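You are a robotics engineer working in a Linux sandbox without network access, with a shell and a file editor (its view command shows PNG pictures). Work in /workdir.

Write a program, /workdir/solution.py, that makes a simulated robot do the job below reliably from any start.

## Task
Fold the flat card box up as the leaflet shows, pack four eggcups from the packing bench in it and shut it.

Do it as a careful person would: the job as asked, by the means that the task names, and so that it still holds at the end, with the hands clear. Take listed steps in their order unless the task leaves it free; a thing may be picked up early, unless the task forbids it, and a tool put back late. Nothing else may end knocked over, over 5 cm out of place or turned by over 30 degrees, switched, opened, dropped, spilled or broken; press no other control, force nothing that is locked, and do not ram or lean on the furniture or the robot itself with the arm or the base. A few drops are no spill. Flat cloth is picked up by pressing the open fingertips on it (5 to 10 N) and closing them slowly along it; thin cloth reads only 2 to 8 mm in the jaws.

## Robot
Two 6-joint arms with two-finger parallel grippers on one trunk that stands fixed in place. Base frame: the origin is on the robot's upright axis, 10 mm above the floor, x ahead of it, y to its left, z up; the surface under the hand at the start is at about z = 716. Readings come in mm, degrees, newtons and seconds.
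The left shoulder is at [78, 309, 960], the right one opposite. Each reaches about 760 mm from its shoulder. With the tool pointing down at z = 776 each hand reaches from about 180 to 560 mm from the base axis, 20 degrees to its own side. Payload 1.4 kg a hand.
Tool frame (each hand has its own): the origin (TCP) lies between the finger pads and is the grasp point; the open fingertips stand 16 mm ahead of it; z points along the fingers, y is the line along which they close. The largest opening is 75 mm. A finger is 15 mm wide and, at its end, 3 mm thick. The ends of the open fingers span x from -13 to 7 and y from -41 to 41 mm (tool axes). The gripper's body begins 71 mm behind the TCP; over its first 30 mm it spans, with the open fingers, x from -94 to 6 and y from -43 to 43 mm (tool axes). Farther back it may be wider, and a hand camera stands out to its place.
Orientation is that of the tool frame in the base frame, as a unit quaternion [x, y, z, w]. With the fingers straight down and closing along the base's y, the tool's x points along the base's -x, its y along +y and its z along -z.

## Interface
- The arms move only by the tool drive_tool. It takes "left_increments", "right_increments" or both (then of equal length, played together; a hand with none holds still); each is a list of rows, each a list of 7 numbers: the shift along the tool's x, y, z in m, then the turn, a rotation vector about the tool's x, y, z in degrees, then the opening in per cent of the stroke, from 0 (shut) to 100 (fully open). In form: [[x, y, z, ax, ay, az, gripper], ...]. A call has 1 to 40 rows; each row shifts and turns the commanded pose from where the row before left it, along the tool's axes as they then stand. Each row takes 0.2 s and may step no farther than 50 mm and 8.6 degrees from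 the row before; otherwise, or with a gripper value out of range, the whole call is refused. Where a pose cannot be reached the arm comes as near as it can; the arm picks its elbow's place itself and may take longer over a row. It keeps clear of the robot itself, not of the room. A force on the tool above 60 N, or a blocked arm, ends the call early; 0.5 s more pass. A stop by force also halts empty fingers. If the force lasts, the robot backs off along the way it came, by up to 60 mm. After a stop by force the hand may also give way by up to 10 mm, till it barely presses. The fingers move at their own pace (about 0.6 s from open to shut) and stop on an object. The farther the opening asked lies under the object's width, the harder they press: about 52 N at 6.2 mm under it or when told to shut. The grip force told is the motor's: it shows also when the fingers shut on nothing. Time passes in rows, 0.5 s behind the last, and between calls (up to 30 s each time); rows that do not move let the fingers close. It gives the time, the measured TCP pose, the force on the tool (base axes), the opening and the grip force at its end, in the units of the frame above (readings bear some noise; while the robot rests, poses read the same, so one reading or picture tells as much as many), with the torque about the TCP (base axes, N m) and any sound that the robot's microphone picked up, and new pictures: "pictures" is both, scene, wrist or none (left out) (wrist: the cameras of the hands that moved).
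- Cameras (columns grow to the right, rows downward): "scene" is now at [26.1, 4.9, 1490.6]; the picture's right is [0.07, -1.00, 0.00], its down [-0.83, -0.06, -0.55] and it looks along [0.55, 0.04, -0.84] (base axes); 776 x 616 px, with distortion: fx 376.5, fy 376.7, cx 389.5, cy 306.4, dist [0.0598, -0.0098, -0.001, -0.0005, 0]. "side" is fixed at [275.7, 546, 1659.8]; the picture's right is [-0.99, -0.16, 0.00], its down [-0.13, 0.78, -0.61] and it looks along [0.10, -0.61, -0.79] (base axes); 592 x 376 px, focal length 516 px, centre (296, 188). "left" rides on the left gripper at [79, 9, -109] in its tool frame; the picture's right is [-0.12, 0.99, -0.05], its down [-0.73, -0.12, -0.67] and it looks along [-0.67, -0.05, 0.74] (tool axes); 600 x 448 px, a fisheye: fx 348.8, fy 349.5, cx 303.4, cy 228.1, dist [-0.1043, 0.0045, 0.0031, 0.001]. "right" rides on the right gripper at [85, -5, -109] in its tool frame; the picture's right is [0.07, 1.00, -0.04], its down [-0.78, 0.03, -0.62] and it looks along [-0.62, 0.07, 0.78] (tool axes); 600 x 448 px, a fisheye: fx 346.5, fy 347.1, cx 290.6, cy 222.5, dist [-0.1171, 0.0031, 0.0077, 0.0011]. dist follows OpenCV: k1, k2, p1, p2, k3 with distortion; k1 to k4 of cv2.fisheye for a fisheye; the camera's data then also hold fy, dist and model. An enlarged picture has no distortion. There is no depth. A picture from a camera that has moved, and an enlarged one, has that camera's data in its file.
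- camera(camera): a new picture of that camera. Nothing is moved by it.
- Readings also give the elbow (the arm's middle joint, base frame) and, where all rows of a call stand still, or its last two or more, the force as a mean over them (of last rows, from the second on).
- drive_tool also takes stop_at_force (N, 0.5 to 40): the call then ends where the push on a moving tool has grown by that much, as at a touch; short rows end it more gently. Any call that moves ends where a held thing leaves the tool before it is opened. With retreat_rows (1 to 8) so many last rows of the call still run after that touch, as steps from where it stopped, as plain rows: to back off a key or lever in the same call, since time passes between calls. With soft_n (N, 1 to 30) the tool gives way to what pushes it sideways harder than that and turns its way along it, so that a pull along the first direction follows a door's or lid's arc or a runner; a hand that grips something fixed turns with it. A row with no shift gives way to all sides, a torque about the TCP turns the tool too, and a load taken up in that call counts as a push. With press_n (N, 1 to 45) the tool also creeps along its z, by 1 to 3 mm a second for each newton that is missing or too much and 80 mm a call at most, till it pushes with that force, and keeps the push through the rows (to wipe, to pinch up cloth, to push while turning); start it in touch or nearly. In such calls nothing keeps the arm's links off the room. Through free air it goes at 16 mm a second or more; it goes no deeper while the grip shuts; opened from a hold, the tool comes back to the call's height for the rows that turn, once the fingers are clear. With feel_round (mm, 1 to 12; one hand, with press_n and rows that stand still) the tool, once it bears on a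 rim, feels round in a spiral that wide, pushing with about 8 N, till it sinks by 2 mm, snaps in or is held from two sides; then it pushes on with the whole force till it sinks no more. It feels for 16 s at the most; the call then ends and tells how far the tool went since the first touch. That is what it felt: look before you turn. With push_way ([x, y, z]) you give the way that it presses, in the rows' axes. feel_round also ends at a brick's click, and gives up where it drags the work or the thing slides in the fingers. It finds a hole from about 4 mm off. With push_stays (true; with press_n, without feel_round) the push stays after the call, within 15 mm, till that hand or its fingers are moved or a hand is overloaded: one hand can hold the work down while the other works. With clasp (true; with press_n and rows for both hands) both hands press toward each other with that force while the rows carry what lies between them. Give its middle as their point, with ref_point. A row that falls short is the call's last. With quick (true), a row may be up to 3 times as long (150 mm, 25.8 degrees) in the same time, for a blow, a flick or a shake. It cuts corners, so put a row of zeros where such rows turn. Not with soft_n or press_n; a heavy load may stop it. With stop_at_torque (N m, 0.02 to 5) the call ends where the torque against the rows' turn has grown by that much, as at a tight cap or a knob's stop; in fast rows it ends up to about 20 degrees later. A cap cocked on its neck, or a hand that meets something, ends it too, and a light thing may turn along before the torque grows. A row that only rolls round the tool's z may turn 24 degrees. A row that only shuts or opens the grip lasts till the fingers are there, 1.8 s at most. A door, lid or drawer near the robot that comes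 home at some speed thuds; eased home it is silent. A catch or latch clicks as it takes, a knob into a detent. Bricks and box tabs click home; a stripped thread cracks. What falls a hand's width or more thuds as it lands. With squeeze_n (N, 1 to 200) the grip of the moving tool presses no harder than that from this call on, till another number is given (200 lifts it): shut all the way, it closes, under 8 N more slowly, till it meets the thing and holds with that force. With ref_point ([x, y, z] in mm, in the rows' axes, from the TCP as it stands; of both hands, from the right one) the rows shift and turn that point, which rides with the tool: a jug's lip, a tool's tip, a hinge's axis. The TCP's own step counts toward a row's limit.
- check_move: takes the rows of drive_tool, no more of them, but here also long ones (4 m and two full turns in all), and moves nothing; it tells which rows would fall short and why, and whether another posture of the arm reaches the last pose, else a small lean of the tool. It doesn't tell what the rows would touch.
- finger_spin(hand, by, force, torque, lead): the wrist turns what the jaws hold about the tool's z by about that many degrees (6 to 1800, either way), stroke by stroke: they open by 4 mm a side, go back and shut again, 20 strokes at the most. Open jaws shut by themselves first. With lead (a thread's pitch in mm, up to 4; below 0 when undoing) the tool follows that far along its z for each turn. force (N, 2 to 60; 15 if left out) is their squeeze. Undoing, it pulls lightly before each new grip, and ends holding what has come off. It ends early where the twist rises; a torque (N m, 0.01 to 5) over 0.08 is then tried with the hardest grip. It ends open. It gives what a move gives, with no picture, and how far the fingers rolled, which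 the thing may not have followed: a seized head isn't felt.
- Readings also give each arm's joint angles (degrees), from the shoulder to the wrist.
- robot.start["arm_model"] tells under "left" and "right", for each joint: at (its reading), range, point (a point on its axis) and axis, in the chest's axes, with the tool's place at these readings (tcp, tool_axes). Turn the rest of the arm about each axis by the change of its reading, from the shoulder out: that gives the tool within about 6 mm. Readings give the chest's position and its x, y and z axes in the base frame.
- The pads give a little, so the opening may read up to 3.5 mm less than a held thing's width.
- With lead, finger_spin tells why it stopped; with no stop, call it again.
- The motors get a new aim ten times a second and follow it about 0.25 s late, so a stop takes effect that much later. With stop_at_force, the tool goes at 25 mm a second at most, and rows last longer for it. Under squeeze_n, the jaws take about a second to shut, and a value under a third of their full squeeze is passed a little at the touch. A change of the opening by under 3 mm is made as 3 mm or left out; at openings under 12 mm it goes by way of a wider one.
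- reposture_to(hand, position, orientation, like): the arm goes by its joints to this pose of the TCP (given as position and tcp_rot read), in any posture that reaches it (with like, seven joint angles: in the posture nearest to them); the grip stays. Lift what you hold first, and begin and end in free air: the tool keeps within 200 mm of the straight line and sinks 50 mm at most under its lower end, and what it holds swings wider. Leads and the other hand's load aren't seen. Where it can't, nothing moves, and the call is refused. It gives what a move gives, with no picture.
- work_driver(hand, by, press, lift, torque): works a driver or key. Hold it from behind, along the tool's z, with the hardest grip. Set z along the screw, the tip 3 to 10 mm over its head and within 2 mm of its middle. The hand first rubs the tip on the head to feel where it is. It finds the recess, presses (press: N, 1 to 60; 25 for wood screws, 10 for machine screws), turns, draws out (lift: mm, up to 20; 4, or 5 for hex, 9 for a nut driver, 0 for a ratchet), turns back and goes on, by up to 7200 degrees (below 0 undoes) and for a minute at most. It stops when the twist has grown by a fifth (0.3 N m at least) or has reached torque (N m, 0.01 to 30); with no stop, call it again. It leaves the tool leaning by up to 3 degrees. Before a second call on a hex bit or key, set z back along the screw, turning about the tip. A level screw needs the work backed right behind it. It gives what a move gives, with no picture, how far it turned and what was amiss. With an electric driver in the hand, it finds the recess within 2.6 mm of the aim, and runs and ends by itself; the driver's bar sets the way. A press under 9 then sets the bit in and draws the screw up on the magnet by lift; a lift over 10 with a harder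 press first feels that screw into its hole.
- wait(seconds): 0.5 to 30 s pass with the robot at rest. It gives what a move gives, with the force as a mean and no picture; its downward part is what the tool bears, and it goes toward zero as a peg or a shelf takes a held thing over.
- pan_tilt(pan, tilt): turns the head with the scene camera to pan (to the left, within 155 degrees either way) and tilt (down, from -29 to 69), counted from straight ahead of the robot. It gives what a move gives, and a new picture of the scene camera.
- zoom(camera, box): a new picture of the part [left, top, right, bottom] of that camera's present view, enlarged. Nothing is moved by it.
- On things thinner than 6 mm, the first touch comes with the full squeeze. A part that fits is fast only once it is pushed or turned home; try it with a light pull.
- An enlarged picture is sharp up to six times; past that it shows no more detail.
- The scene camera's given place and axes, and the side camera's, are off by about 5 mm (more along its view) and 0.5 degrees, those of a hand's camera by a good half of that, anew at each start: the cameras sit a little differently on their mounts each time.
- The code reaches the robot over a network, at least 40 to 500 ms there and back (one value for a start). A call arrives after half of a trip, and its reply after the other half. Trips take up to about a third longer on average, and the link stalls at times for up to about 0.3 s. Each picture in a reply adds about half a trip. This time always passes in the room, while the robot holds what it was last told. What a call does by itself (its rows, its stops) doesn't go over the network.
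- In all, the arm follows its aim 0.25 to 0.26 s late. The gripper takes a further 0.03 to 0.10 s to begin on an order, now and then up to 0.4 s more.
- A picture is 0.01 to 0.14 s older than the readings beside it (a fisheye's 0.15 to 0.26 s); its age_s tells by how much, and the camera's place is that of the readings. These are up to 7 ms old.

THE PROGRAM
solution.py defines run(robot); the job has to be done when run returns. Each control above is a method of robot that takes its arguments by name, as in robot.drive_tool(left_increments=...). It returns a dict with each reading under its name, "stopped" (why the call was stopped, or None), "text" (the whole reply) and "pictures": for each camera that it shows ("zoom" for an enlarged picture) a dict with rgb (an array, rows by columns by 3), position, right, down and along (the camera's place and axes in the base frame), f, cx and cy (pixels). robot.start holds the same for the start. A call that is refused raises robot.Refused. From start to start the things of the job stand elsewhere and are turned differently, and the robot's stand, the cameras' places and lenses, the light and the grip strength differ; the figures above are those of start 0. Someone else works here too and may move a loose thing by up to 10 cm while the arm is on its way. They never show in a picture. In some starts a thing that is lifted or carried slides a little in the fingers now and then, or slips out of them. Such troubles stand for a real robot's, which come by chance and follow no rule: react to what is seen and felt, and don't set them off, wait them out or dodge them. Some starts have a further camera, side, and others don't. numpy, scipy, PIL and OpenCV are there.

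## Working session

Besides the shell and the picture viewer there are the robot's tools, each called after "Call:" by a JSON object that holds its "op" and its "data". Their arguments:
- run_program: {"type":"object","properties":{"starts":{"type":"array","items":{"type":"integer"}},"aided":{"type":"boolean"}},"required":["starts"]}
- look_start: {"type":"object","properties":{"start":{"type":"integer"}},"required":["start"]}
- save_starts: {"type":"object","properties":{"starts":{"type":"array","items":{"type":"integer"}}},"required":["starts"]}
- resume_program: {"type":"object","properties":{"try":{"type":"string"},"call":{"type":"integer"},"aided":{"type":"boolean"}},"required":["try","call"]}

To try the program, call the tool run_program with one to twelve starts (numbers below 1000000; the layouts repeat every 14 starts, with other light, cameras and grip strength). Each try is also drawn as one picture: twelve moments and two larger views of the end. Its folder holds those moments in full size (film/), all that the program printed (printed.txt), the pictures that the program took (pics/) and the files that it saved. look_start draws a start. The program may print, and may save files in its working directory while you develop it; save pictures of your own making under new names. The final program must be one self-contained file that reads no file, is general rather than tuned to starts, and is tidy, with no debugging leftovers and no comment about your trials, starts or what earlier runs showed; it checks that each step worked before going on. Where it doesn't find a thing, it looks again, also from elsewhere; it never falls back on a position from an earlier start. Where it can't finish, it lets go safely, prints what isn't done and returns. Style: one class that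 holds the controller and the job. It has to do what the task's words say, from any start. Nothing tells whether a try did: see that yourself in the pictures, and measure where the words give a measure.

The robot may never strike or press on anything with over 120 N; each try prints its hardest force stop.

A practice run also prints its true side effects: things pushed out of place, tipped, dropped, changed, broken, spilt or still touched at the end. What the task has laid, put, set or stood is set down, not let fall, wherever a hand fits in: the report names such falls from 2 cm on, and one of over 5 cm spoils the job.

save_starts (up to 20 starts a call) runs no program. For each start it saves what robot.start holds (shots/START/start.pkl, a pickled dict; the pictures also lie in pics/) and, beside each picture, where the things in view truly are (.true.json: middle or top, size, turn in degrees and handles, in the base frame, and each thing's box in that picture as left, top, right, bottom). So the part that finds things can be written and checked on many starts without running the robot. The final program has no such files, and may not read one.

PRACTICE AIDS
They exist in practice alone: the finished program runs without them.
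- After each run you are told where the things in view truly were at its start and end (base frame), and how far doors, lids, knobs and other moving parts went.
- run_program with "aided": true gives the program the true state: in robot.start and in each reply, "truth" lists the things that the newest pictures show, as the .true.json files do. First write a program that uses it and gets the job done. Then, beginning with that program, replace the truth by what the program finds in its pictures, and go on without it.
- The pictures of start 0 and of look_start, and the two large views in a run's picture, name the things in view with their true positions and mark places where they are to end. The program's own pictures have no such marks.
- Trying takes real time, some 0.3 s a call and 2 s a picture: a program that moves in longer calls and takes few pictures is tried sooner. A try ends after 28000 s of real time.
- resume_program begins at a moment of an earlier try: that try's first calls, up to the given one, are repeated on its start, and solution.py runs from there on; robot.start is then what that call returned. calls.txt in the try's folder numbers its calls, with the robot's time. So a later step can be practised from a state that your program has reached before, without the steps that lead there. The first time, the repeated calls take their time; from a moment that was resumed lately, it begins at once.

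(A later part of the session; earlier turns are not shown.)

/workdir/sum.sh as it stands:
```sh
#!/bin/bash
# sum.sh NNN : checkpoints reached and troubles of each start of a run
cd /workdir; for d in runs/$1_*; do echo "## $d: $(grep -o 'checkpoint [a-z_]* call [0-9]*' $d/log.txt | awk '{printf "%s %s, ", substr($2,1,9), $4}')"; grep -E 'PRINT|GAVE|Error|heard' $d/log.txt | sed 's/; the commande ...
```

Call:
{"op": "run_program", "data": {"starts": [161,163,172,173,174,175,176,177,178,179,180,181], "aided": true}}

```text
start 161: the program ran to its end; ended at 192 s after 83 calls; force stops 0; side effects: eggcup was let fall 2 cm into its place; picture: runs/101_start161/film.png
truly, at the start (base frame, mm): flat card box middle [410.0, -264.0, 732.0], turned -178.0 degrees; eggcup middle [476.0, -15.0, 748.0], turned 152.0 degrees; flat card box inside top [410.0, -265.0, 733.0], turned -178.0 degrees; eggcup middle [283.0, -34.0, 748.0], turned 6.0 degrees; eggcup middle [377.0, 135.0, 748.0], turned 31.0 degrees; eggcup middle [589.0, 118.0, 748.0], turned -136.0 degrees; flat card box right front ear middle [299.0, -156.0, 732.0], turned to -0.0 degrees (shut 90.0, open 0.0); flat card box front wall middle [405.0, -151.0, 732.0], turned to -0.0 degrees (shut 90.0, open 0.0); flat card box right side middle [303.0, -268.0, 732.0], turned to -0.0 degrees (shut 90.0, open 0.0); flat card box wall top middle [404.0, -122.0, 732.0], turned to -0.0 degrees (shut 90.0, open 0.0); flat card box inner wall middle [403.0, -94.0, 732.0], turned to -0.0 degrees (shut 90.0, open 0.0); flat card box left front ear middle [512.0, -147.0, 732.0], turned to -0.0 degrees (shut 90.0, open 0.0); flat card box left side middle [517.0, -259.0, 732.0], turned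 to -0.0 degrees (shut 90.0, open 0.0); flat card box right back ear middle [308.0, -380.0, 732.0], turned to 0.0 degrees (shut 90.0, open 0.0); flat card box back wall middle [415.0, -376.0, 732.0], turned to -0.0 degrees (shut 90.0, open 0.0); flat card box left back ear middle [522.0, -371.0, 732.0], turned to 0.0 degrees (shut 90.0, open 0.0)
truly, at the end (base frame, mm): flat card box middle [410.0, -264.0, 732.0], turned -178.0 degrees; eggcup middle [593.0, 299.0, 748.0], turned -178.0 degrees; flat card box inside top [410.0, -265.0, 733.0], turned -178.0 degrees; eggcup middle [596.0, 220.0, 748.0], turned 45.0 degrees; eggcup middle [248.0, -70.0, 755.0], turned -46.0 degrees; eggcup middle [589.0, 118.0, 748.0], turned -136.0 degrees; flat card box right lid wing middle [323.0, -490.0, 732.0], turned to 0.0 degrees (shut 90.0, open 0.0); folded green t-shirt middle [248.0, 757.0, 759.0]; folded green t-shirt middle [254.0, 752.0, 740.0]; flat card box right back ear middle [308.0, -380.0, 732.0], turned to 0.0 degrees (shut 90.0, open 0.0); flat card box lid flap middle [424.0, -585.0, 732.0], turned to 0.0 degrees (shut 90.0, open 0.0); flat card box lid middle [420.0, -483.0, 732.0], turned to 0.0 degrees (shut 90.0, open 0.0); flat card box back wall middle [415.0, -376.0, 732.0], turned to -0.0 degrees (shut 90.0, open 0.0); flat card box right side middle [303.0, -268.0, 732.0], turned to -0.0 degrees (shut 90.0, open 0.0); flat card box left lid wing middle [517.0, -482.0, 732.0], turned to 0.0 degrees (shut 90.0, open 0.0); saucer middle [523.0, 752.0, 743.0], turned 12.0 degrees
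truly, parts that move: flat card box right front ear turns from 90 (shut) to 0 (open) degrees: -0 at the start, -0 to -0 on the way, -0 at the end; flat card box front wall turns from 90 (shut) to 0 (open) degrees: -0 at the start, -0 to -0 on the way, -0 at the end; flat card box right side turns from 90 (shut) to 0 (open) degrees: -0 at the start, -0 to -0 on the way, -0 at the end; flat card box wall top turns from 90 (shut) to 0 (open) degrees: -0 at the start, -0 to -0 on the way, -0 at the end; flat card box inner wall turns from 90 (shut) to 0 (open) degrees: -0 at the start, -0 to -0 on the way, -0 at the end; flat card box left front ear turns from 90 (shut) to 0 (open) degrees: -0 at the start, -0 to -0 on the way, -0 at the end; flat card box left side turns from 90 (shut) to 0 (open) degrees: -0 at the start, -0 to -0 on the way, -0 at the end; flat card box right back ear turns from 90 (shut) to 0 (open) degrees: 0 at the start, 0 to 0 on the way, 0 at the end

start 163: the program ran to its end; ended at 1878 s after 730 calls; force stops 0; side effects: none; picture: runs/101_start163/film.png
truly, at the start (base frame, mm): flat card box middle [366.0, -256.0, 732.0], turned -177.0 degrees; eggcup middle [470.0, 59.0, 748.0], turned 102.0 degrees; flat card box inside top [366.0, -257.0, 734.0], turned -177.0 degrees; eggcup middle [374.0, 110.0, 748.0], turned 97.0 degrees; eggcup middle [466.0, 178.0, 748.0], turned 179.0 degrees; eggcup middle [345.0, 48.0, 748.0], turned -1.0 degrees; flat card box front wall middle [361.0, -144.0, 732.0], turned to -0.0 degrees (shut 90.0, open 0.0); flat card box wall top middle [359.0, -115.0, 732.0], turned to -0.0 degrees (shut 90.0, open 0.0); flat card box inner wall middle [358.0, -86.0, 732.0], turned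 to -0.0 degrees (shut 90.0, open 0.0); flat card box right front ear middle [254.0, -149.0, 732.0], turned to -0.0 degrees (shut 90.0, open 0.0); flat card box left front ear middle [468.0, -138.0, 732.0], turned to -0.0 degrees (shut 90.0, open 0.0); flat card box right side middle [259.0, -261.0, 732.0], turned to -0.0 degrees (shut 90.0, open 0.0); flat card box left side middle [473.0, -250.0, 732.0], turned to -0.0 degrees (shut 90.0, open 0.0); flat card box back wall middle [372.0, -368.0, 732.0], turned to -0.0 degrees (shut 90.0, open 0.0); flat card box right back ear middle [265.0, -373.0, 732.0], turned to 0.0 degrees (shut 90.0, open 0.0); flat card box left back ear middle [479.0, -362.0, 732.0], turned to 0.0 degrees (shut 90.0, open 0.0)
truly, at the end (base frame, mm): flat card box middle [401.0, 3.0, 732.0], turned 178.0 degrees; eggcup middle [441.0, -38.0, 751.0], turned 133.0 degrees; flat card box inside top [401.0, 1.0, 734.0], turned 178.0 degrees; eggcup middle [443.0, 32.0, 751.0], turned -165.0 degrees; eggcup middle [366.0, -37.0, 751.0], turned 129.0 degrees; eggcup middle [370.0, 32.0, 751.0], turned 45.0 degrees; folded green t-shirt middle [301.0, 755.0, 760.0]; paperweight middle [348.0, 741.0, 777.0], turned -1.0 degrees; folded green t-shirt middle [307.0, 750.0, 740.0]
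truly, parts that move: flat card box front wall turns from 90 (shut) to 0 (open) degrees: -0 at the start, -0.1 to 90.6 on the way, 89.4 at the end; flat card box wall top turns from 90 (shut) to 0 (open) degrees: -0 at the start, -0 to 88.2 on the way, 87 at the end; flat card box inner wall turns from 90 (shut) to 0 (open) degrees: -0 at the start, -0 to 126.4 on the way, 92.2 at the end; flat card box right front ear turns from 90 (shut) to 0 (open) degrees: -0 at the start, -72.3 to 148.9 on the way, 89.6 at the end; flat card box left front ear turns from 90 (shut) to 0 (open) degrees: -0 at the start, -40.9 to 146.4 on the way, 89.6 at the end; flat card box right side turns from 90 (shut) to 0 (open) degrees: -0 at the start, -0 to 158.9 on the way, 89.7 at the end; flat card box left side turns from 90 (shut) to 0 (open) degrees: -0 at the start, -0 to 150.1 on the way, 89.1 at the end; flat card box back wall turns from 90 (shut) to 0 (open) degrees: -0 at the start, -1 to 90.5 on the way, 87.7 at the end

start 172: the program ran to its end; ended at 1361 s after 511 calls; force stops 0; side effects: none; picture: runs/101_start172/film.png
truly, at the start (base frame, mm): flat card box middle [351.0, -161.0, 718.0], turned 171.0 degrees; eggcup middle [532.0, 34.0, 735.0], turned -174.0 degrees; flat card box inside top [351.0, -163.0, 720.0], turned 171.0 degrees; eggcup middle [316.0, 134.0, 735.0], turned 69.0 degrees; eggcup middle [448.0, 103.0, 735.0], turned 138.0 degrees; eggcup middle [262.0, 31.0, 735.0], turned -32.0 degrees; flat card box right side middle [245.0, -144.0, 718.0], turned to -0.0 degrees (shut 90.0, open 0.0); flat card box front wall middle [369.0, -50.0, 718.0], turned to -0.0 degrees (shut 90.0, open 0.0); flat card box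 right front ear middle [263.0, -33.0, 718.0], turned to -0.0 degrees (shut 90.0, open 0.0); flat card box wall top middle [373.0, -22.0, 718.0], turned to -0.0 degrees (shut 90.0, open 0.0); flat card box back wall middle [334.0, -272.0, 718.0], turned to -0.0 degrees (shut 90.0, open 0.0); flat card box right back ear middle [228.0, -255.0, 718.0], turned to 0.0 degrees (shut 90.0, open 0.0); flat card box inner wall middle [377.0, 7.0, 718.0], turned to -0.0 degrees (shut 90.0, open 0.0); flat card box left side middle [457.0, -178.0, 718.0], turned to -0.0 degrees (shut 90.0, open 0.0); flat card box left front ear middle [474.0, -66.0, 718.0], turned to -0.0 degrees (shut 90.0, open 0.0); flat card box left back ear middle [440.0, -288.0, 718.0], turned to 0.0 degrees (shut 90.0, open 0.0)
truly, at the end (base frame, mm): flat card box middle [385.0, 13.0, 718.0], turned 179.0 degrees; eggcup middle [331.0, 363.0, 735.0], turned -129.0 degrees; flat card box inside top [385.0, 11.0, 720.0], turned 179.0 degrees; eggcup middle [587.0, 299.0, 735.0], turned 152.0 degrees; eggcup middle [589.0, 227.0, 735.0], turned 82.0 degrees; eggcup middle [587.0, 150.0, 735.0], turned 14.0 degrees; paperweight middle [307.0, 731.0, 763.0], turned -19.0 degrees; folded green t-shirt middle [267.0, 758.0, 746.0]; folded green t-shirt middle [271.0, 751.0, 726.0]; flat card box lid flap middle [379.0, -307.0, 726.0], turned to 22.2 degrees (shut 90.0, open 0.0); flat card box right lid wing middle [285.0, -208.0, 726.0], turned to 23.1 degrees (shut 90.0, open 0.0); saucer middle [519.0, 743.0, 729.0], turned -32.0 degrees
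truly, parts that move: flat card box right side turns from 90 (shut) to 0 (open) degrees: -0 at the start, -0 to 158 on the way, 91.7 at the end; flat card box front wall turns from 90 (shut) to 0 (open) degrees: -0 at the start, -0.1 to 90.6 on the way, 52.3 at the end; flat card box right front ear turns from 90 (shut) to 0 (open) degrees: -0 at the start, -69.2 to 145.4 on the way, 88.5 at the end; flat card box wall top turns from 90 (shut) to 0 (open) degrees: -0 at the start, -0.1 to 71.6 on the way, 40.9 at the end; flat card box back wall turns from 90 (shut) to 0 (open) degrees: -0 at the start, -0.8 to 0.2 on the way, -0 at the end; flat card box right back ear turns from 90 (shut) to 0 (open) degrees: 0 at the start, -69.1 to 145.3 on the way, 83.9 at the end; flat card box inner wall turns from 90 (shut) to 0 (open) degrees: -0 at the start, -0 to 130.1 on the way, 73.7 at the end; flat card box left side turns from 90 (shut) to 0 (open) degrees: -0 at the start, -0 to 154 on the way, 91.3 at the end

start 173: the program ran to its end; ended at 1636 s after 640 calls; force stops 0; side effects: none; picture: runs/101_start173/film.png
truly, at the start (base frame, mm): flat card box middle [358.0, -174.0, 717.0], turned -148.0 degrees; eggcup middle [311.0, 59.0, 733.0], turned -15.0 degrees; flat card box inside top [359.0, -175.0, 718.0], turned -148.0 degrees; eggcup middle [422.0, 51.0, 733.0], turned 126.0 degrees; eggcup middle [281.0, 148.0, 733.0], turned 67.0 degrees; eggcup middle [370.0, 160.0, 733.0], turned -125.0 degrees; flat card box front wall middle [299.0, -78.0, 717.0], turned to -0.0 degrees (shut 90.0, open 0.0); flat card box wall top middle [284.0, -54.0, 717.0], turned to -0.0 degrees (shut 90.0, open 0.0); flat card box right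 front ear middle [208.0, -134.0, 717.0], turned to -0.0 degrees (shut 90.0, open 0.0); flat card box inner wall middle [269.0, -29.0, 717.0], turned to -0.0 degrees (shut 90.0, open 0.0); flat card box left front ear middle [390.0, -22.0, 717.0], turned to -0.0 degrees (shut 90.0, open 0.0); flat card box right side middle [267.0, -230.0, 717.0], turned to 0.0 degrees (shut 90.0, open 0.0); flat card box left side middle [449.0, -117.0, 717.0], turned to -0.0 degrees (shut 90.0, open 0.0); flat card box back wall middle [417.0, -269.0, 717.0], turned to -0.0 degrees (shut 90.0, open 0.0); flat card box right back ear middle [326.0, -325.0, 717.0], turned to 0.0 degrees (shut 90.0, open 0.0); flat card box left back ear middle [508.0, -212.0, 717.0], turned to 0.0 degrees (shut 90.0, open 0.0)
truly, at the end (base frame, mm): flat card box middle [375.0, -4.0, 717.0], turned 179.0 degrees; eggcup middle [412.0, -42.0, 736.0], turned 156.0 degrees; flat card box inside top [375.0, -6.0, 718.0], turned 179.0 degrees; eggcup middle [413.0, 25.0, 736.0], turned -95.0 degrees; eggcup middle [339.0, -40.0, 736.0], turned 30.0 degrees; eggcup middle [344.0, 27.0, 736.0], turned 142.0 degrees; paperweight middle [193.0, 787.0, 761.0], turned 21.0 degrees; folded green t-shirt middle [143.0, 785.0, 745.0]; folded green t-shirt middle [151.0, 783.0, 725.0]; saucer middle [428.0, 740.0, 728.0], turned 53.0 degrees
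truly, parts that move: flat card box front wall turns from 90 (shut) to 0 (open) degrees: -0 at the start, -0.1 to 90.6 on the way, 89.5 at the end; flat card box wall top turns from 90 (shut) to 0 (open) degrees: -0 at the start, -0 to 86.4 on the way, 84.7 at the end; flat card box right front ear turns from 90 (shut) to 0 (open) degrees: -0 at the start, -72.7 to 149.1 on the way, 89.6 at the end; flat card box inner wall turns from 90 (shut) to 0 (open) degrees: -0 at the start, -0.1 to 131.8 on the way, 94.5 at the end; flat card box left front ear turns from 90 (shut) to 0 (open) degrees: -0 at the start, -56.7 to 149.4 on the way, 89.6 at the end; flat card box right side turns from 90 (shut) to 0 (open) degrees: 0 at the start, 0 to 159.1 on the way, 89.8 at the end; flat card box left side turns from 90 (shut) to 0 (open) degrees: -0 at the start, -0 to 154.9 on the way, 89 at the end; flat card box back wall turns from 90 (shut) to 0 (open) degrees: -0 at the start, -2 to 90.5 on the way, 87.7 at the end

start 174: the program ran to its end; ended at 1557 s after 614 calls; force stops 0; side effects: none; picture: runs/101_start174/film.png
truly, at the start (base frame, mm): flat card box middle [439.0, -276.0, 720.0], turned -158.0 degrees; eggcup middle [508.0, -35.0, 735.0], turned 118.0 degrees; flat card box inside top [439.0, -278.0, 722.0], turned -158.0 degrees; eggcup middle [390.0, 91.0, 735.0], turned 72.0 degrees; eggcup middle [507.0, 83.0, 735.0], turned -160.0 degrees; eggcup middle [368.0, -44.0, 735.0], turned -20.0 degrees; flat card box right front ear middle [297.0, -213.0, 720.0], turned to -0.0 degrees (shut 90.0, open 0.0); flat card box front wall middle [396.0, -172.0, 720.0], turned to -0.0 degrees (shut 90.0, open 0.0); flat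 card box wall top middle [385.0, -146.0, 720.0], turned to -0.0 degrees (shut 90.0, open 0.0); flat card box right side middle [339.0, -317.0, 720.0], turned to -0.0 degrees (shut 90.0, open 0.0); flat card box inner wall middle [374.0, -119.0, 720.0], turned to -0.0 degrees (shut 90.0, open 0.0); flat card box left front ear middle [495.0, -131.0, 720.0], turned to -0.0 degrees (shut 90.0, open 0.0); flat card box left side middle [538.0, -235.0, 720.0], turned to -0.0 degrees (shut 90.0, open 0.0); flat card box right back ear middle [382.0, -420.0, 720.0], turned to 0.0 degrees (shut 90.0, open 0.0); flat card box back wall middle [481.0, -380.0, 720.0], turned to -0.0 degrees (shut 90.0, open 0.0); paperweight middle [355.0, 709.0, 765.0], turned -6.0 degrees
truly, at the end (base frame, mm): flat card box middle [383.0, 6.0, 720.0], turned -179.0 degrees; eggcup middle [354.0, -33.0, 738.0], turned 149.0 degrees; flat card box inside top [383.0, 4.0, 722.0], turned -179.0 degrees; eggcup middle [424.0, 38.0, 738.0], turned -129.0 degrees; eggcup middle [425.0, -33.0, 738.0], turned 103.0 degrees; eggcup middle [354.0, 37.0, 738.0], turned 57.0 degrees; paperweight middle [355.0, 709.0, 765.0], turned -6.0 degrees; folded green t-shirt middle [309.0, 727.0, 748.0]; folded green t-shirt middle [315.0, 721.0, 728.0]
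truly, parts that move: flat card box right front ear turns from 90 (shut) to 0 (open) degrees: -0 at the start, -72.5 to 150.2 on the way, 89.6 at the end; flat card box front wall turns from 90 (shut) to 0 (open) degrees: -0 at the start, -0.1 to 90.5 on the way, 89.4 at the end; flat card box wall top turns from 90 (shut) to 0 (open) degrees: -0 at the start, -0.5 to 88.9 on the way, 87.3 at the end; flat card box right side turns from 90 (shut) to 0 (open) degrees: -0 at the start, -0 to 159 on the way, 89.7 at the end; flat card box inner wall turns from 90 (shut) to 0 (open) degrees: -0 at the start, -0 to 122.9 on the way, 91.9 at the end; flat card box left front ear turns from 90 (shut) to 0 (open) degrees: -0 at the start, -27.9 to 147.3 on the way, 89.6 at the end; flat card box left side turns from 90 (shut) to 0 (open) degrees: -0 at the start, -0 to 146.6 on the way, 89.1 at the end; flat card box right back ear turns from 90 (shut) to 0 (open) degrees: 0 at the start, -72.5 to 149.4 on the way, 89.5 at the end

start 175: the program ran to its end; ended at 1632 s after 623 calls; force stops 0; side effects: none; picture: runs/101_start175/film.png
truly, at the start (base frame, mm): flat card box middle [410.0, -264.0, 732.0], turned -178.0 degrees; eggcup middle [476.0, -15.0, 748.0], turned 152.0 degrees; flat card box inside top [410.0, -265.0, 733.0], turned -178.0 degrees; eggcup middle [283.0, -34.0, 748.0], turned 6.0 degrees; eggcup middle [377.0, 135.0, 748.0], turned 31.0 degrees; eggcup middle [589.0, 118.0, 748.0], turned -136.0 degrees; flat card box right front ear middle [299.0, -156.0, 732.0], turned to -0.0 degrees (shut 90.0, open 0.0); flat card box front wall middle [405.0, -151.0, 732.0], turned to -0.0 degrees (shut 90.0, open 0.0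); flat card box right side middle [303.0, -268.0, 732.0], turned to -0.0 degrees (shut 90.0, open 0.0); flat card box wall top middle [404.0, -122.0, 732.0], turned to -0.0 degrees (shut 90.0, open 0.0); flat card box inner wall middle [403.0, -94.0, 732.0], turned to -0.0 degrees (shut 90.0, open 0.0); flat card box left front ear middle [512.0, -147.0, 732.0], turned to -0.0 degrees (shut 90.0, open 0.0); flat card box left side middle [517.0, -259.0, 732.0], turned to -0.0 degrees (shut 90.0, open 0.0); flat card box right back ear middle [308.0, -380.0, 732.0], turned to 0.0 degrees (shut 90.0, open 0.0); flat card box back wall middle [415.0, -376.0, 732.0], turned to -0.0 degrees (shut 90.0, open 0.0); flat card box left back ear middle [522.0, -371.0, 732.0], turned to 0.0 degrees (shut 90.0, open 0.0)
truly, at the end (base frame, mm): flat card box middle [409.0, -5.0, 732.0], turned -180.0 degrees; eggcup middle [376.0, -44.0, 751.0], turned 179.0 degrees; flat card box inside top [409.0, -7.0, 733.0], turned -180.0 degrees; eggcup middle [447.0, 26.0, 751.0], turned 47.0 degrees; eggcup middle [379.0, 25.0, 751.0], turned 68.0 degrees; eggcup middle [448.0, -42.0, 751.0], turned -117.0 degrees; paperweight middle [295.0, 743.0, 777.0], turned 3.0 degrees; folded green t-shirt middle [248.0, 757.0, 759.0]; folded green t-shirt middle [254.0, 752.0, 740.0]; saucer middle [523.0, 752.0, 743.0], turned 12.0 degrees
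truly, parts that move: flat card box right front ear turns from 90 (shut) to 0 (open) degrees: -0 at the start, -71 to 145.3 on the way, 89.6 at the end; flat card box front wall turns from 90 (shut) to 0 (open) degrees: -0 at the start, -0.1 to 90.6 on the way, 89.4 at the end; flat card box right side turns from 90 (shut) to 0 (open) degrees: -0 at the start, -0 to 158.5 on the way, 89.7 at the end; flat card box wall top turns from 90 (shut) to 0 (open) degrees: -0 at the start, -0 to 89.2 on the way, 87.6 at the end; flat card box inner wall turns from 90 (shut) to 0 (open) degrees: -0 at the start, -0 to 128.2 on the way, 91.6 at the end; flat card box left front ear turns from 90 (shut) to 0 (open) degrees: -0 at the start, -35.2 to 140.9 on the way, 89.6 at the end; flat card box left side turns from 90 (shut) to 0 (open) degrees: -0 at the start, -0 to 148.6 on the way, 89.2 at the end; flat card box right back ear turns from 90 (shut) to 0 (open) degrees: 0 at the start, -71 to 145.2 on the way, 89.5 at the end

start 176: the program ran to its end; ended at 1659 s after 634 calls; force stops 0; side effects: none; picture: runs/101_start176/film.png
truly, at the start (base frame, mm): flat card box middle [409.0, -245.0, 728.0], turned 153.0 degrees; eggcup middle [378.0, 153.0, 743.0], turned 60.0 degrees; flat card box inside top [409.0, -247.0, 729.0], turned 153.0 degrees; eggcup middle [514.0, 126.0, 743.0], turned -157.0 degrees; eggcup middle [514.0, 28.0, 743.0], turned 123.0 degrees; eggcup middle [370.0, -7.0, 743.0], turned -33.0 degrees; flat card box right side middle [314.0, -197.0, 728.0], turned to -0.0 degrees (shut 90.0, open 0.0); flat card box right front ear middle [364.0, -97.0, 728.0], turned to -0.0 degrees (shut 90.0, open 0.0); flat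 card box front wall middle [460.0, -145.0, 728.0], turned to -0.0 degrees (shut 90.0, open 0.0); flat card box wall top middle [473.0, -119.0, 728.0], turned to -0.0 degrees (shut 90.0, open 0.0); flat card box right back ear middle [264.0, -297.0, 728.0], turned to 0.0 degrees (shut 90.0, open 0.0); flat card box back wall middle [359.0, -346.0, 728.0], turned to -0.0 degrees (shut 90.0, open 0.0); flat card box inner wall middle [486.0, -94.0, 728.0], turned to -0.0 degrees (shut 90.0, open 0.0); flat card box left side middle [505.0, -293.0, 728.0], turned to -0.0 degrees (shut 90.0, open 0.0); flat card box left front ear middle [556.0, -193.0, 728.0], turned to -0.0 degrees (shut 90.0, open 0.0); paperweight middle [395.0, 716.0, 772.0], turned 2.0 degrees
truly, at the end (base frame, mm): flat card box middle [394.0, -2.0, 728.0], turned 179.0 degrees; eggcup middle [433.0, 27.0, 746.0], turned 155.0 degrees; flat card box inside top [394.0, -4.0, 729.0], turned 179.0 degrees; eggcup middle [361.0, -38.0, 746.0], turned -140.0 degrees; eggcup middle [432.0, -40.0, 746.0], turned 91.0 degrees; eggcup middle [362.0, 29.0, 746.0], turned 18.0 degrees; folded green t-shirt middle [347.0, 727.0, 756.0]; paperweight middle [395.0, 716.0, 772.0], turned 2.0 degrees; folded green t-shirt middle [354.0, 722.0, 736.0]
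truly, parts that move: flat card box right side turns from 90 (shut) to 0 (open) degrees: -0 at the start, -0 to 158.6 on the way, 90.6 at the end; flat card box right front ear turns from 90 (shut) to 0 (open) degrees: -0 at the start, -71.1 to 155.1 on the way, 89.6 at the end; flat card box front wall turns from 90 (shut) to 0 (open) degrees: -0 at the start, -0.2 to 90.6 on the way, 89.5 at the end; flat card box wall top turns from 90 (shut) to 0 (open) degrees: -0 at the start, -0.5 to 83.3 on the way, 82.2 at the end; flat card box right back ear turns from 90 (shut) to 0 (open) degrees: 0 at the start, -71 to 146.3 on the way, 89.5 at the end; flat card box back wall turns from 90 (shut) to 0 (open) degrees: -0 at the start, -0.8 to 90.5 on the way, 87.7 at the end; flat card box inner wall turns from 90 (shut) to 0 (open) degrees: -0 at the start, -0 to 122.8 on the way, 96.9 at the end; flat card box left side turns from 90 (shut) to 0 (open) degrees: -0 at the start, -0 to 147 on the way, 88.9 at the end

start 177: the program ran to its end; ended at 1718 s after 663 calls; force stops 0; side effects: none; picture: runs/101_start177/film.png
truly, at the start (base frame, mm): flat card box middle [366.0, -256.0, 732.0], turned -177.0 degrees; eggcup middle [470.0, 59.0, 748.0], turned 102.0 degrees; flat card box inside top [366.0, -257.0, 734.0], turned -177.0 degrees; eggcup middle [374.0, 110.0, 748.0], turned 97.0 degrees; eggcup middle [466.0, 178.0, 748.0], turned 179.0 degrees; eggcup middle [345.0, 48.0, 748.0], turned -1.0 degrees; flat card box front wall middle [361.0, -144.0, 732.0], turned to -0.0 degrees (shut 90.0, open 0.0); flat card box wall top middle [359.0, -115.0, 732.0], turned to -0.0 degrees (shut 90.0, open 0.0); flat card box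 right front ear middle [254.0, -149.0, 732.0], turned to -0.0 degrees (shut 90.0, open 0.0); flat card box inner wall middle [358.0, -86.0, 732.0], turned to -0.0 degrees (shut 90.0, open 0.0); flat card box right side middle [259.0, -261.0, 732.0], turned to -0.0 degrees (shut 90.0, open 0.0); flat card box left front ear middle [468.0, -138.0, 732.0], turned to -0.0 degrees (shut 90.0, open 0.0); flat card box left side middle [473.0, -250.0, 732.0], turned to -0.0 degrees (shut 90.0, open 0.0); flat card box back wall middle [372.0, -368.0, 732.0], turned to -0.0 degrees (shut 90.0, open 0.0); flat card box right back ear middle [265.0, -373.0, 732.0], turned to 0.0 degrees (shut 90.0, open 0.0); flat card box left back ear middle [479.0, -362.0, 732.0], turned to 0.0 degrees (shut 90.0, open 0.0)
truly, at the end (base frame, mm): flat card box middle [404.0, -1.0, 732.0], turned 179.0 degrees; eggcup middle [368.0, -38.0, 751.0], turned 134.0 degrees; flat card box inside top [404.0, -3.0, 734.0], turned 179.0 degrees; eggcup middle [443.0, 30.0, 751.0], turned -166.0 degrees; eggcup middle [441.0, -39.0, 751.0], turned 126.0 degrees; eggcup middle [375.0, 30.0, 751.0], turned 45.0 degrees; folded green t-shirt middle [301.0, 755.0, 760.0]; paperweight middle [348.0, 741.0, 777.0], turned -1.0 degrees; folded green t-shirt middle [307.0, 750.0, 740.0]
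truly, parts that move: flat card box front wall turns from 90 (shut) to 0 (open) degrees: -0 at the start, -0.1 to 90.6 on the way, 89.5 at the end; flat card box wall top turns from 90 (shut) to 0 (open) degrees: -0 at the start, -0 to 85.4 on the way, 85.2 at the end; flat card box right front ear turns from 90 (shut) to 0 (open) degrees: -0 at the start, -71.5 to 149.4 on the way, 89.6 at the end; flat card box inner wall turns from 90 (shut) to 0 (open) degrees: -0 at the start, -0 to 126.9 on the way, 94 at the end; flat card box right side turns from 90 (shut) to 0 (open) degrees: -0 at the start, -0 to 158.7 on the way, 89.5 at the end; flat card box left front ear turns from 90 (shut) to 0 (open) degrees: -0 at the start, -58.2 to 145.6 on the way, 89.6 at the end; flat card box left side turns from 90 (shut) to 0 (open) degrees: -0 at the start, -0 to 155.7 on the way, 89 at the end; flat card box back wall turns from 90 (shut) to 0 (open) degrees: -0 at the start, -0.5 to 90.5 on the way, 89.8 at the end

start 178: the program ran to its end; ended at 1598 s after 615 calls; force stops 0; side effects: none; picture: runs/101_start178/film.png
truly, at the start (base frame, mm): flat card box middle [518.0, -193.0, 729.0], turned 147.0 degrees; eggcup middle [341.0, 7.0, 745.0], turned -51.0 degrees; flat card box inside top [517.0, -194.0, 730.0], turned 147.0 degrees; eggcup middle [386.0, 183.0, 745.0], turned 73.0 degrees; eggcup middle [398.0, 111.0, 745.0], turned -124.0 degrees; eggcup middle [501.0, 56.0, 745.0], turned 161.0 degrees; flat card box right back ear middle [368.0, -230.0, 729.0], turned to 0.0 degrees (shut 90.0, open 0.0); flat card box right lid wing middle [317.0, -329.0, 729.0], turned to 0.0 degrees (shut 90.0, open 0.0); flat card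 box right side middle [428.0, -135.0, 729.0], turned to -0.0 degrees (shut 90.0, open 0.0); flat card box back wall middle [458.0, -288.0, 729.0], turned to -0.0 degrees (shut 90.0, open 0.0); flat card box lid middle [400.0, -378.0, 729.0], turned to 0.0 degrees (shut 90.0, open 0.0); flat card box right front ear middle [488.0, -40.0, 729.0], turned to -0.0 degrees (shut 90.0, open 0.0); flat card box left back ear middle [548.0, -345.0, 729.0], turned to 0.0 degrees (shut 90.0, open 0.0); flat card box lid flap middle [345.0, -464.0, 729.0], turned to 0.0 degrees (shut 90.0, open 0.0); flat card box left lid wing middle [480.0, -433.0, 729.0], turned to 0.0 degrees (shut 90.0, open 0.0); flat card box front wall middle [578.0, -98.0, 729.0], turned to -0.0 degrees (shut 90.0, open 0.0)
truly, at the end (base frame, mm): flat card box middle [400.0, 0.0, 729.0], turned 178.0 degrees; eggcup middle [432.0, -38.0, 748.0], turned -152.0 degrees; flat card box inside top [400.0, -2.0, 730.0], turned 178.0 degrees; eggcup middle [439.0, 33.0, 748.0], turned -93.0 degrees; eggcup middle [368.0, 37.0, 748.0], turned 91.0 degrees; eggcup middle [363.0, -31.0, 748.0], turned -9.0 degrees; folded green t-shirt middle [274.0, 749.0, 757.0]; paperweight middle [323.0, 753.0, 774.0], turned 21.0 degrees; folded green t-shirt middle [282.0, 746.0, 737.0]
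truly, parts that move: flat card box right back ear turns from 90 (shut) to 0 (open) degrees: 0 at the start, -68.9 to 145.2 on the way, 89.6 at the end; flat card box right lid wing turns from 90 (shut) to 0 (open) degrees: 0 at the start, 0 to 172 on the way, 93.9 at the end; flat card box right side turns from 90 (shut) to 0 (open) degrees: -0 at the start, -0 to 157.9 on the way, 89.5 at the end; flat card box back wall turns from 90 (shut) to 0 (open) degrees: -0 at the start, -1.4 to 90.5 on the way, 89.8 at the end; flat card box lid turns from 90 (shut) to 0 (open) degrees: 0 at the start, -0.1 to 92.6 on the way, 92.6 at the end; flat card box right front ear turns from 90 (shut) to 0 (open) degrees: -0 at the start, -68.9 to 144.3 on the way, 89.6 at the end; flat card box left back ear turns from 90 (shut) to 0 (open) degrees: 0 at the start, -29.1 to 139.8 on the way, 89.6 at the end; flat card box lid flap turns from 90 (shut) to 0 (open) degrees: 0 at the start, 0 to 111.6 on the way, 87.6 at the end

start 179: the program ran to its end; ended at 1754 s after 698 calls; force stops 0; side effects: none; picture: runs/101_start179/film.png
truly, at the start (base frame, mm): flat card box middle [537.0, -54.0, 730.0], turned 161.0 degrees; eggcup middle [539.0, 188.0, 746.0], turned 175.0 degrees; flat card box inside top [536.0, -56.0, 731.0], turned 161.0 degrees; eggcup middle [382.0, 289.0, 746.0], turned 95.0 degrees; eggcup middle [337.0, 107.0, 746.0], turned 27.0 degrees; eggcup middle [458.0, 208.0, 746.0], turned 155.0 degrees; flat card box right back ear middle [400.0, -126.0, 730.0], turned to 0.0 degrees (shut 90.0, open 0.0); flat card box right side middle [435.0, -20.0, 730.0], turned to -0.0 degrees (shut 90.0, open 0.0); flat card box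 right lid wing middle [374.0, -234.0, 730.0], turned to 0.0 degrees (shut 90.0, open 0.0); flat card box right front ear middle [472.0, 87.0, 730.0], turned to -0.0 degrees (shut 90.0, open 0.0); flat card box back wall middle [501.0, -161.0, 730.0], turned to -0.0 degrees (shut 90.0, open 0.0); flat card box lid middle [466.0, -262.0, 730.0], turned to 0.0 degrees (shut 90.0, open 0.0); flat card box front wall middle [573.0, 52.0, 730.0], turned to -0.0 degrees (shut 90.0, open 0.0); flat card box lid flap middle [433.0, -359.0, 730.0], turned to 0.0 degrees (shut 90.0, open 0.0); flat card box wall top middle [582.0, 79.0, 730.0], turned to -0.0 degrees (shut 90.0, open 0.0); flat card box inner wall middle [591.0, 106.0, 730.0], turned to -0.0 degrees (shut 90.0, open 0.0)
truly, at the end (base frame, mm): flat card box middle [395.0, -4.0, 730.0], turned 179.0 degrees; eggcup middle [435.0, 27.0, 749.0], turned -169.0 degrees; flat card box inside top [395.0, -6.0, 731.0], turned 179.0 degrees; eggcup middle [432.0, -40.0, 749.0], turned -174.0 degrees; eggcup middle [362.0, 30.0, 749.0], turned 58.0 degrees; folded green t-shirt middle [386.0, 804.0, 758.0]; folded green t-shirt middle [395.0, 803.0, 738.0]; paperweight middle [431.0, 823.0, 774.0], turned 39.0 degrees
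truly, parts that move: flat card box right back ear turns from 90 (shut) to 0 (open) degrees: 0 at the start, -48.4 to 147.8 on the way, 89.7 at the end; flat card box right side turns from 90 (shut) to 0 (open) degrees: -0 at the start, -0 to 152.1 on the way, 89.5 at the end; flat card box right lid wing turns from 90 (shut) to 0 (open) degrees: 0 at the start, 0 to 172 on the way, 94.1 at the end; flat card box right front ear turns from 90 (shut) to 0 (open) degrees: -0 at the start, -48.5 to 145.8 on the way, 89.6 at the end; flat card box back wall turns from 90 (shut) to 0 (open) degrees: -0 at the start, -0.5 to 90.5 on the way, 90.2 at the end; flat card box lid turns from 90 (shut) to 0 (open) degrees: 0 at the start, -2.1 to 92.5 on the way, 92.5 at the end; flat card box front wall turns from 90 (shut) to 0 (open) degrees: -0 at the start, -0.1 to 90.6 on the way, 89.5 at the end; flat card box lid flap turns from 90 (shut) to 0 (open) degrees: 0 at the start, 0 to 113.1 on the way, 87.7 at the end

start 180: the program ran to its end; ended at 1671 s after 593 calls; force stops 0; side effects: none; picture: runs/101_start180/film.png
truly, at the start (base frame, mm): flat card box middle [460.0, -295.0, 736.0], turned 179.0 degrees; eggcup middle [596.0, 43.0, 752.0], turned -97.0 degrees; flat card box inside top [460.0, -297.0, 738.0], turned 179.0 degrees; eggcup middle [533.0, -37.0, 752.0], turned 137.0 degrees; eggcup middle [334.0, -1.0, 752.0], turned 20.0 degrees; eggcup middle [378.0, 80.0, 752.0], turned 26.0 degrees; flat card box right front ear middle [354.0, -182.0, 736.0], turned to -0.0 degrees (shut 90.0, open 0.0); flat card box right side middle [353.0, -294.0, 736.0], turned to -0.0 degrees (shut 90.0, open 0.0); flat card box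 front wall middle [461.0, -183.0, 736.0], turned to -0.0 degrees (shut 90.0, open 0.0); flat card box wall top middle [462.0, -154.0, 736.0], turned to -0.0 degrees (shut 90.0, open 0.0); flat card box inner wall middle [462.0, -126.0, 736.0], turned to -0.0 degrees (shut 90.0, open 0.0); flat card box right back ear middle [352.0, -406.0, 736.0], turned to 0.0 degrees (shut 90.0, open 0.0); flat card box back wall middle [459.0, -408.0, 736.0], turned to -0.0 degrees (shut 90.0, open 0.0); flat card box left front ear middle [568.0, -184.0, 736.0], turned to -0.0 degrees (shut 90.0, open 0.0); flat card box left side middle [568.0, -296.0, 736.0], turned to -0.0 degrees (shut 90.0, open 0.0); flat card box right lid wing middle [361.0, -517.0, 736.0], turned to 0.0 degrees (shut 90.0, open 0.0)
truly, at the end (base frame, mm): flat card box middle [389.0, -8.0, 736.0], turned 179.0 degrees; eggcup middle [355.0, -46.0, 755.0], turned -66.0 degrees; flat card box inside top [389.0, -10.0, 738.0], turned 179.0 degrees; eggcup middle [427.0, 25.0, 755.0], turned 170.0 degrees; eggcup middle [426.0, -48.0, 755.0], turned 55.0 degrees; eggcup middle [354.0, 21.0, 755.0], turned 66.0 degrees; paperweight middle [364.0, 765.0, 781.0], turned -41.0 degrees; folded green t-shirt middle [337.0, 805.0, 764.0]; folded green t-shirt middle [339.0, 797.0, 744.0]
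truly, parts that move: flat card box right front ear turns from 90 (shut) to 0 (open) degrees: -0 at the start, -70.1 to 147.1 on the way, 89.6 at the end; flat card box right side turns from 90 (shut) to 0 (open) degrees: -0 at the start, -0 to 158.3 on the way, 89.6 at the end; flat card box front wall turns from 90 (shut) to 0 (open) degrees: -0 at the start, -0.1 to 90.6 on the way, 89.5 at the end; flat card box wall top turns from 90 (shut) to 0 (open) degrees: -0 at the start, -0 to 85.5 on the way, 85.2 at the end; flat card box inner wall turns from 90 (shut) to 0 (open) degrees: -0 at the start, -0 to 128.8 on the way, 93.9 at the end; flat card box right back ear turns from 90 (shut) to 0 (open) degrees: 0 at the start, -70.1 to 146 on the way, 89.5 at the end; flat card box back wall turns from 90 (shut) to 0 (open) degrees: -0 at the start, -1.3 to 90.5 on the way, 89 at the end; flat card box left front ear turns from 90 (shut) to 0 (open) degrees: -0 at the start, -54 to 147 on the way, 89.6 at the end

start 181: the program ran to its end; ended at 1637 s after 640 calls; force stops 0; side effects: none; picture: runs/101_start181/film.png
truly, at the start (base frame, mm): flat card box middle [487.0, -184.0, 732.0], turned -170.0 degrees; eggcup middle [511.0, 118.0, 747.0], turned 149.0 degrees; flat card box inside top [487.0, -186.0, 733.0], turned -170.0 degrees; eggcup middle [407.0, 168.0, 747.0], turned 98.0 degrees; eggcup middle [422.0, 57.0, 747.0], turned 38.0 degrees; eggcup middle [669.0, 99.0, 747.0], turned -159.0 degrees; flat card box right front ear middle [362.0, -92.0, 732.0], turned to -0.0 degrees (shut 90.0, open 0.0); flat card box right side middle [381.0, -203.0, 732.0], turned to 0.0 degrees (shut 90.0, open 0.0); flat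 card box front wall middle [467.0, -73.0, 732.0], turned to -0.0 degrees (shut 90.0, open 0.0); flat card box wall top middle [462.0, -45.0, 732.0], turned to -0.0 degrees (shut 90.0, open 0.0); flat card box inner wall middle [457.0, -17.0, 732.0], turned to -0.0 degrees (shut 90.0, open 0.0); flat card box right back ear middle [401.0, -313.0, 732.0], turned to 0.0 degrees (shut 90.0, open 0.0); flat card box back wall middle [507.0, -294.0, 732.0], turned to -0.0 degrees (shut 90.0, open 0.0); flat card box left front ear middle [572.0, -54.0, 732.0], turned to -0.0 degrees (shut 90.0, open 0.0); flat card box left side middle [592.0, -165.0, 732.0], turned to -0.0 degrees (shut 90.0, open 0.0); flat card box left back ear middle [612.0, -275.0, 732.0], turned to 0.0 degrees (shut 90.0, open 0.0)
truly, at the end (base frame, mm): flat card box middle [434.0, -11.0, 732.0], turned -179.0 degrees; eggcup middle [474.0, 21.0, 750.0], turned -157.0 degrees; flat card box inside top [435.0, -13.0, 733.0], turned -179.0 degrees; eggcup middle [474.0, -47.0, 750.0], turned 165.0 degrees; eggcup middle [403.0, -49.0, 750.0], turned 67.0 degrees; eggcup middle [406.0, 18.0, 750.0], turned 113.0 degrees; paperweight middle [418.0, 745.0, 776.0], turned -36.0 degrees; folded green t-shirt middle [389.0, 785.0, 760.0]; folded green t-shirt middle [391.0, 776.0, 740.0]
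truly, parts that move: flat card box right front ear turns from 90 (shut) to 0 (open) degrees: -0 at the start, -70.8 to 146.6 on the way, 89.6 at the end; flat card box right side turns from 90 (shut) to 0 (open) degrees: 0 at the start, 0 to 158.5 on the way, 89.6 at the end; flat card box front wall turns from 90 (shut) to 0 (open) degrees: -0 at the start, -0.1 to 90.6 on the way, 89.5 at the end; flat card box wall top turns from 90 (shut) to 0 (open) degrees: -0 at the start, -0 to 87.3 on the way, 85.9 at the end; flat card box inner wall turns from 90 (shut) to 0 (open) degrees: -0 at the start, -0 to 126.4 on the way, 93.2 at the end; flat card box right back ear turns from 90 (shut) to 0 (open) degrees: 0 at the start, -70.8 to 144.5 on the way, 89.5 at the end; flat card box back wall turns from 90 (shut) to 0 (open) degrees: -0 at the start, -1.5 to 90.5 on the way, 88 at the end; flat card box left front ear turns from 90 (shut) to 0 (open) degrees: -0 at the start, -70.4 to 145.3 on the way, 89.6 at the end
```

```bash
cd /workdir && ./sum.sh 101 8; cat runs/101_start161/log.txt | cut -c1-200 | tail -30
```

```text
## runs/101_start161: 
 1 trying to find the things and stand the eggcups aside: four upright eggcups are not to be seen @ ['get_ready', 'clear_cups', 'seek_cups']
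 2 trying to find the things and stand the eggcups aside: four upright eggcups are not to be seen @ ['get_ready', 'seek_cups']
 1 GAVE UP get_ready
## runs/101_start163: get_ready 82, fetch_bla 153, gauge_arm 205, break_cre 377, raise_sid 470, tuck_ears 526, fold_fron 566, fold_back 585, fold_lid 647, lift_lid 650, pack 708, shut 730, 
 1 >> 564 heard: click, click
## runs/101_start172: get_ready 81, fetch_bla 127, gauge_arm 179, break_cre 281, raise_sid 340, tuck_ears 396, 
 3 trying to raise the front wall and roll the inner wall into its slots: the tabs have not clicked into their slots @ ['fold_front']
 1 GAVE UP fold_front
## runs/101_start173: get_ready 81, fetch_bla 127, gauge_arm 179, break_cre 291, raise_sid 370, tuck_ears 434, fold_fron 480, fold_back 496, fold_lid 555, lift_lid 558, pack 616, shut 640, 
 1 >> 474 heard: click, click
 1 trying to raise the front wall and roll the inner wall into its slots: left hand out of reach, approached as far as the arm can @ ['fold_front', 'latch_hem', 'move', 'pl
## runs/101_start174: get_ready 82, fetch_bla 143, gauge_arm 195, break_cre 317, raise_sid 356, tuck_ears 412, fold_fron 452, fold_back 471, fold_lid 531, lift_lid 534, pack 592, shut 614, 
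 1 >> 450 heard: click, click
## runs/101_start175: get_ready 71, fetch_bla 132, gauge_arm 184, break_cre 306, raise_sid 364, tuck_ears 420, fold_fron 460, fold_back 479, fold_lid 538, lift_lid 541, pack 599, shut 623, 
 1 >> 458 heard: click, click
## runs/101_start176: get_ready 86, fetch_bla 132, gauge_arm 184, break_cre 286, raise_sid 344, tuck_ears 408, fold_fron 452, fold_back 468, fold_lid 538, lift_lid 541, pack 612, shut 634, 
 1 >> 446 heard: click, click
 1 trying to raise the front wall and roll the inner wall into its slots: left hand out of reach, approached as far as the arm can @ ['fold_front', 'latch_hem', 'move', 'pl
## runs/101_start177: get_ready 82, fetch_bla 153, gauge_arm 205, break_cre 347, raise_sid 405, tuck_ears 461, fold_fron 501, fold_back 520, fold_lid 580, lift_lid 583, pack 641, shut 663, 
 1 >> 499 heard: click, click
## runs/101_start178: get_ready 79, fetch_bla 140, gauge_arm 192, break_cre 304, raise_sid 343, tuck_ears 399, fold_fron 439, fold_back 458, fold_lid 517, lift_lid 534, pack 595, shut 615, 
 1 >> 437 heard: click, click
## runs/101_start179: get_ready 82, fetch_bla 143, gauge_arm 195, break_cre 383, raise_sid 432, tuck_ears 488, fold_fron 528, fold_back 547, fold_lid 607, lift_lid 610, pack 674, shut 698, 
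 1 >> 526 heard: click, click
## runs/101_start180: get_ready 82, fetch_bla 143, gauge_arm 195, break_cre 297, raise_sid 337, tuck_ears 393, fold_fron 432, fold_back 451, fold_lid 510, lift_lid 513, pack 571, shut 593, 
 1 >> 430 heard: click, click
## runs/101_start181: get_ready 82, fetch_bla 143, gauge_arm 194, break_cre 290, raise_sid 332, tuck_ears 388, fold_fron 426, fold_back 500, fold_lid 559, lift_lid 562, pack 620, shut 640, 
 1 >> 424 heard: click, click
   mount right [-0.  -3.   2.3  0.1 -0.  -0. ]
24 cal r175/177 r76/76 r110/113 r179/182 r205/213 r136/138 [ 411.7 -260.1  733.     2.1] T[410 -264 732 2 t0] lid=0.0
34 cal l188/188 l81/82 l269/275 l185/189 [ 412.6 -260.8  732.7    2. ] T[410 -264 732 2 t0] lid=0.0?
38 LOOK s337/341 [ 412.4 -261.     2.1] err [ 2.2  2.7 -0.3] 
44 carry l [ 79.6 241.6  99. ] F [-0.6  0.6  2.5] T[410 -264 732 2 t0] back=-0.0?
45 carry l [209.2 554.3 101. ] F [ 0.4  0.1 -0.2] T[410 -264 732 2 t0] back=-0.0
46 carry l [208.7 554.5  21.3] F [0.  0.1 0.6] T[410 -264 732 2 t0] back=-0.0
47 carry l [209.  554.3  11.3] F [0.2 0.1 0.1] T[410 -264 732 2 t0] back=-0.0
49 carry [481. -15.] [598. 300.] True
55 carry l [-15.3 396.5 105.4] F [ 0.3 -0.1 -1.1] T[410 -264 732 2 t0] back=-0.0
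56 carry l [207.6 473.9 105. ] F [ 0.7 -0.  -1.5] T[410 -264 732 2 t0] back=-0.0
57 carry l [206.  475.2  22.9] F [ 0.6 -0.2 -0.7] T[410 -264 732 2 t0] back=-0.0
58 carry l [205.3 474.7  12.4] F [ 0.7 -0.1 -0.8] T[410 -264 732 2 t0] back=-0.0
60 carry [383. 136.] [598. 222.] True
   >> 66 stopped in row 6 (left hand): the held thing left the tool; the commanded pose is now the measured one
68 carry l [-112.6  221.5  106.8] F [ 0.1 -0.4 -0.9] T[410 -264 732 2 t0] back=-0.0?
69 carry [288. -33.] [670. 270.] False
PRINT While trying to find the things and stand the eggcups aside: four upright eggcups are not to be seen @ ['get_ready', 'clear_cups', 'seek_cups']
PRINT While trying to find the things and stand the eggcups aside: four upright eggcups are not to be seen @ ['get_ready', 'seek_cups']
PRINT While trying to find the things and stand the eggcups aside: four upright eggcups are not to be seen @ ['get_ready', 'seek_cups']
GAVE UP get_ready
```

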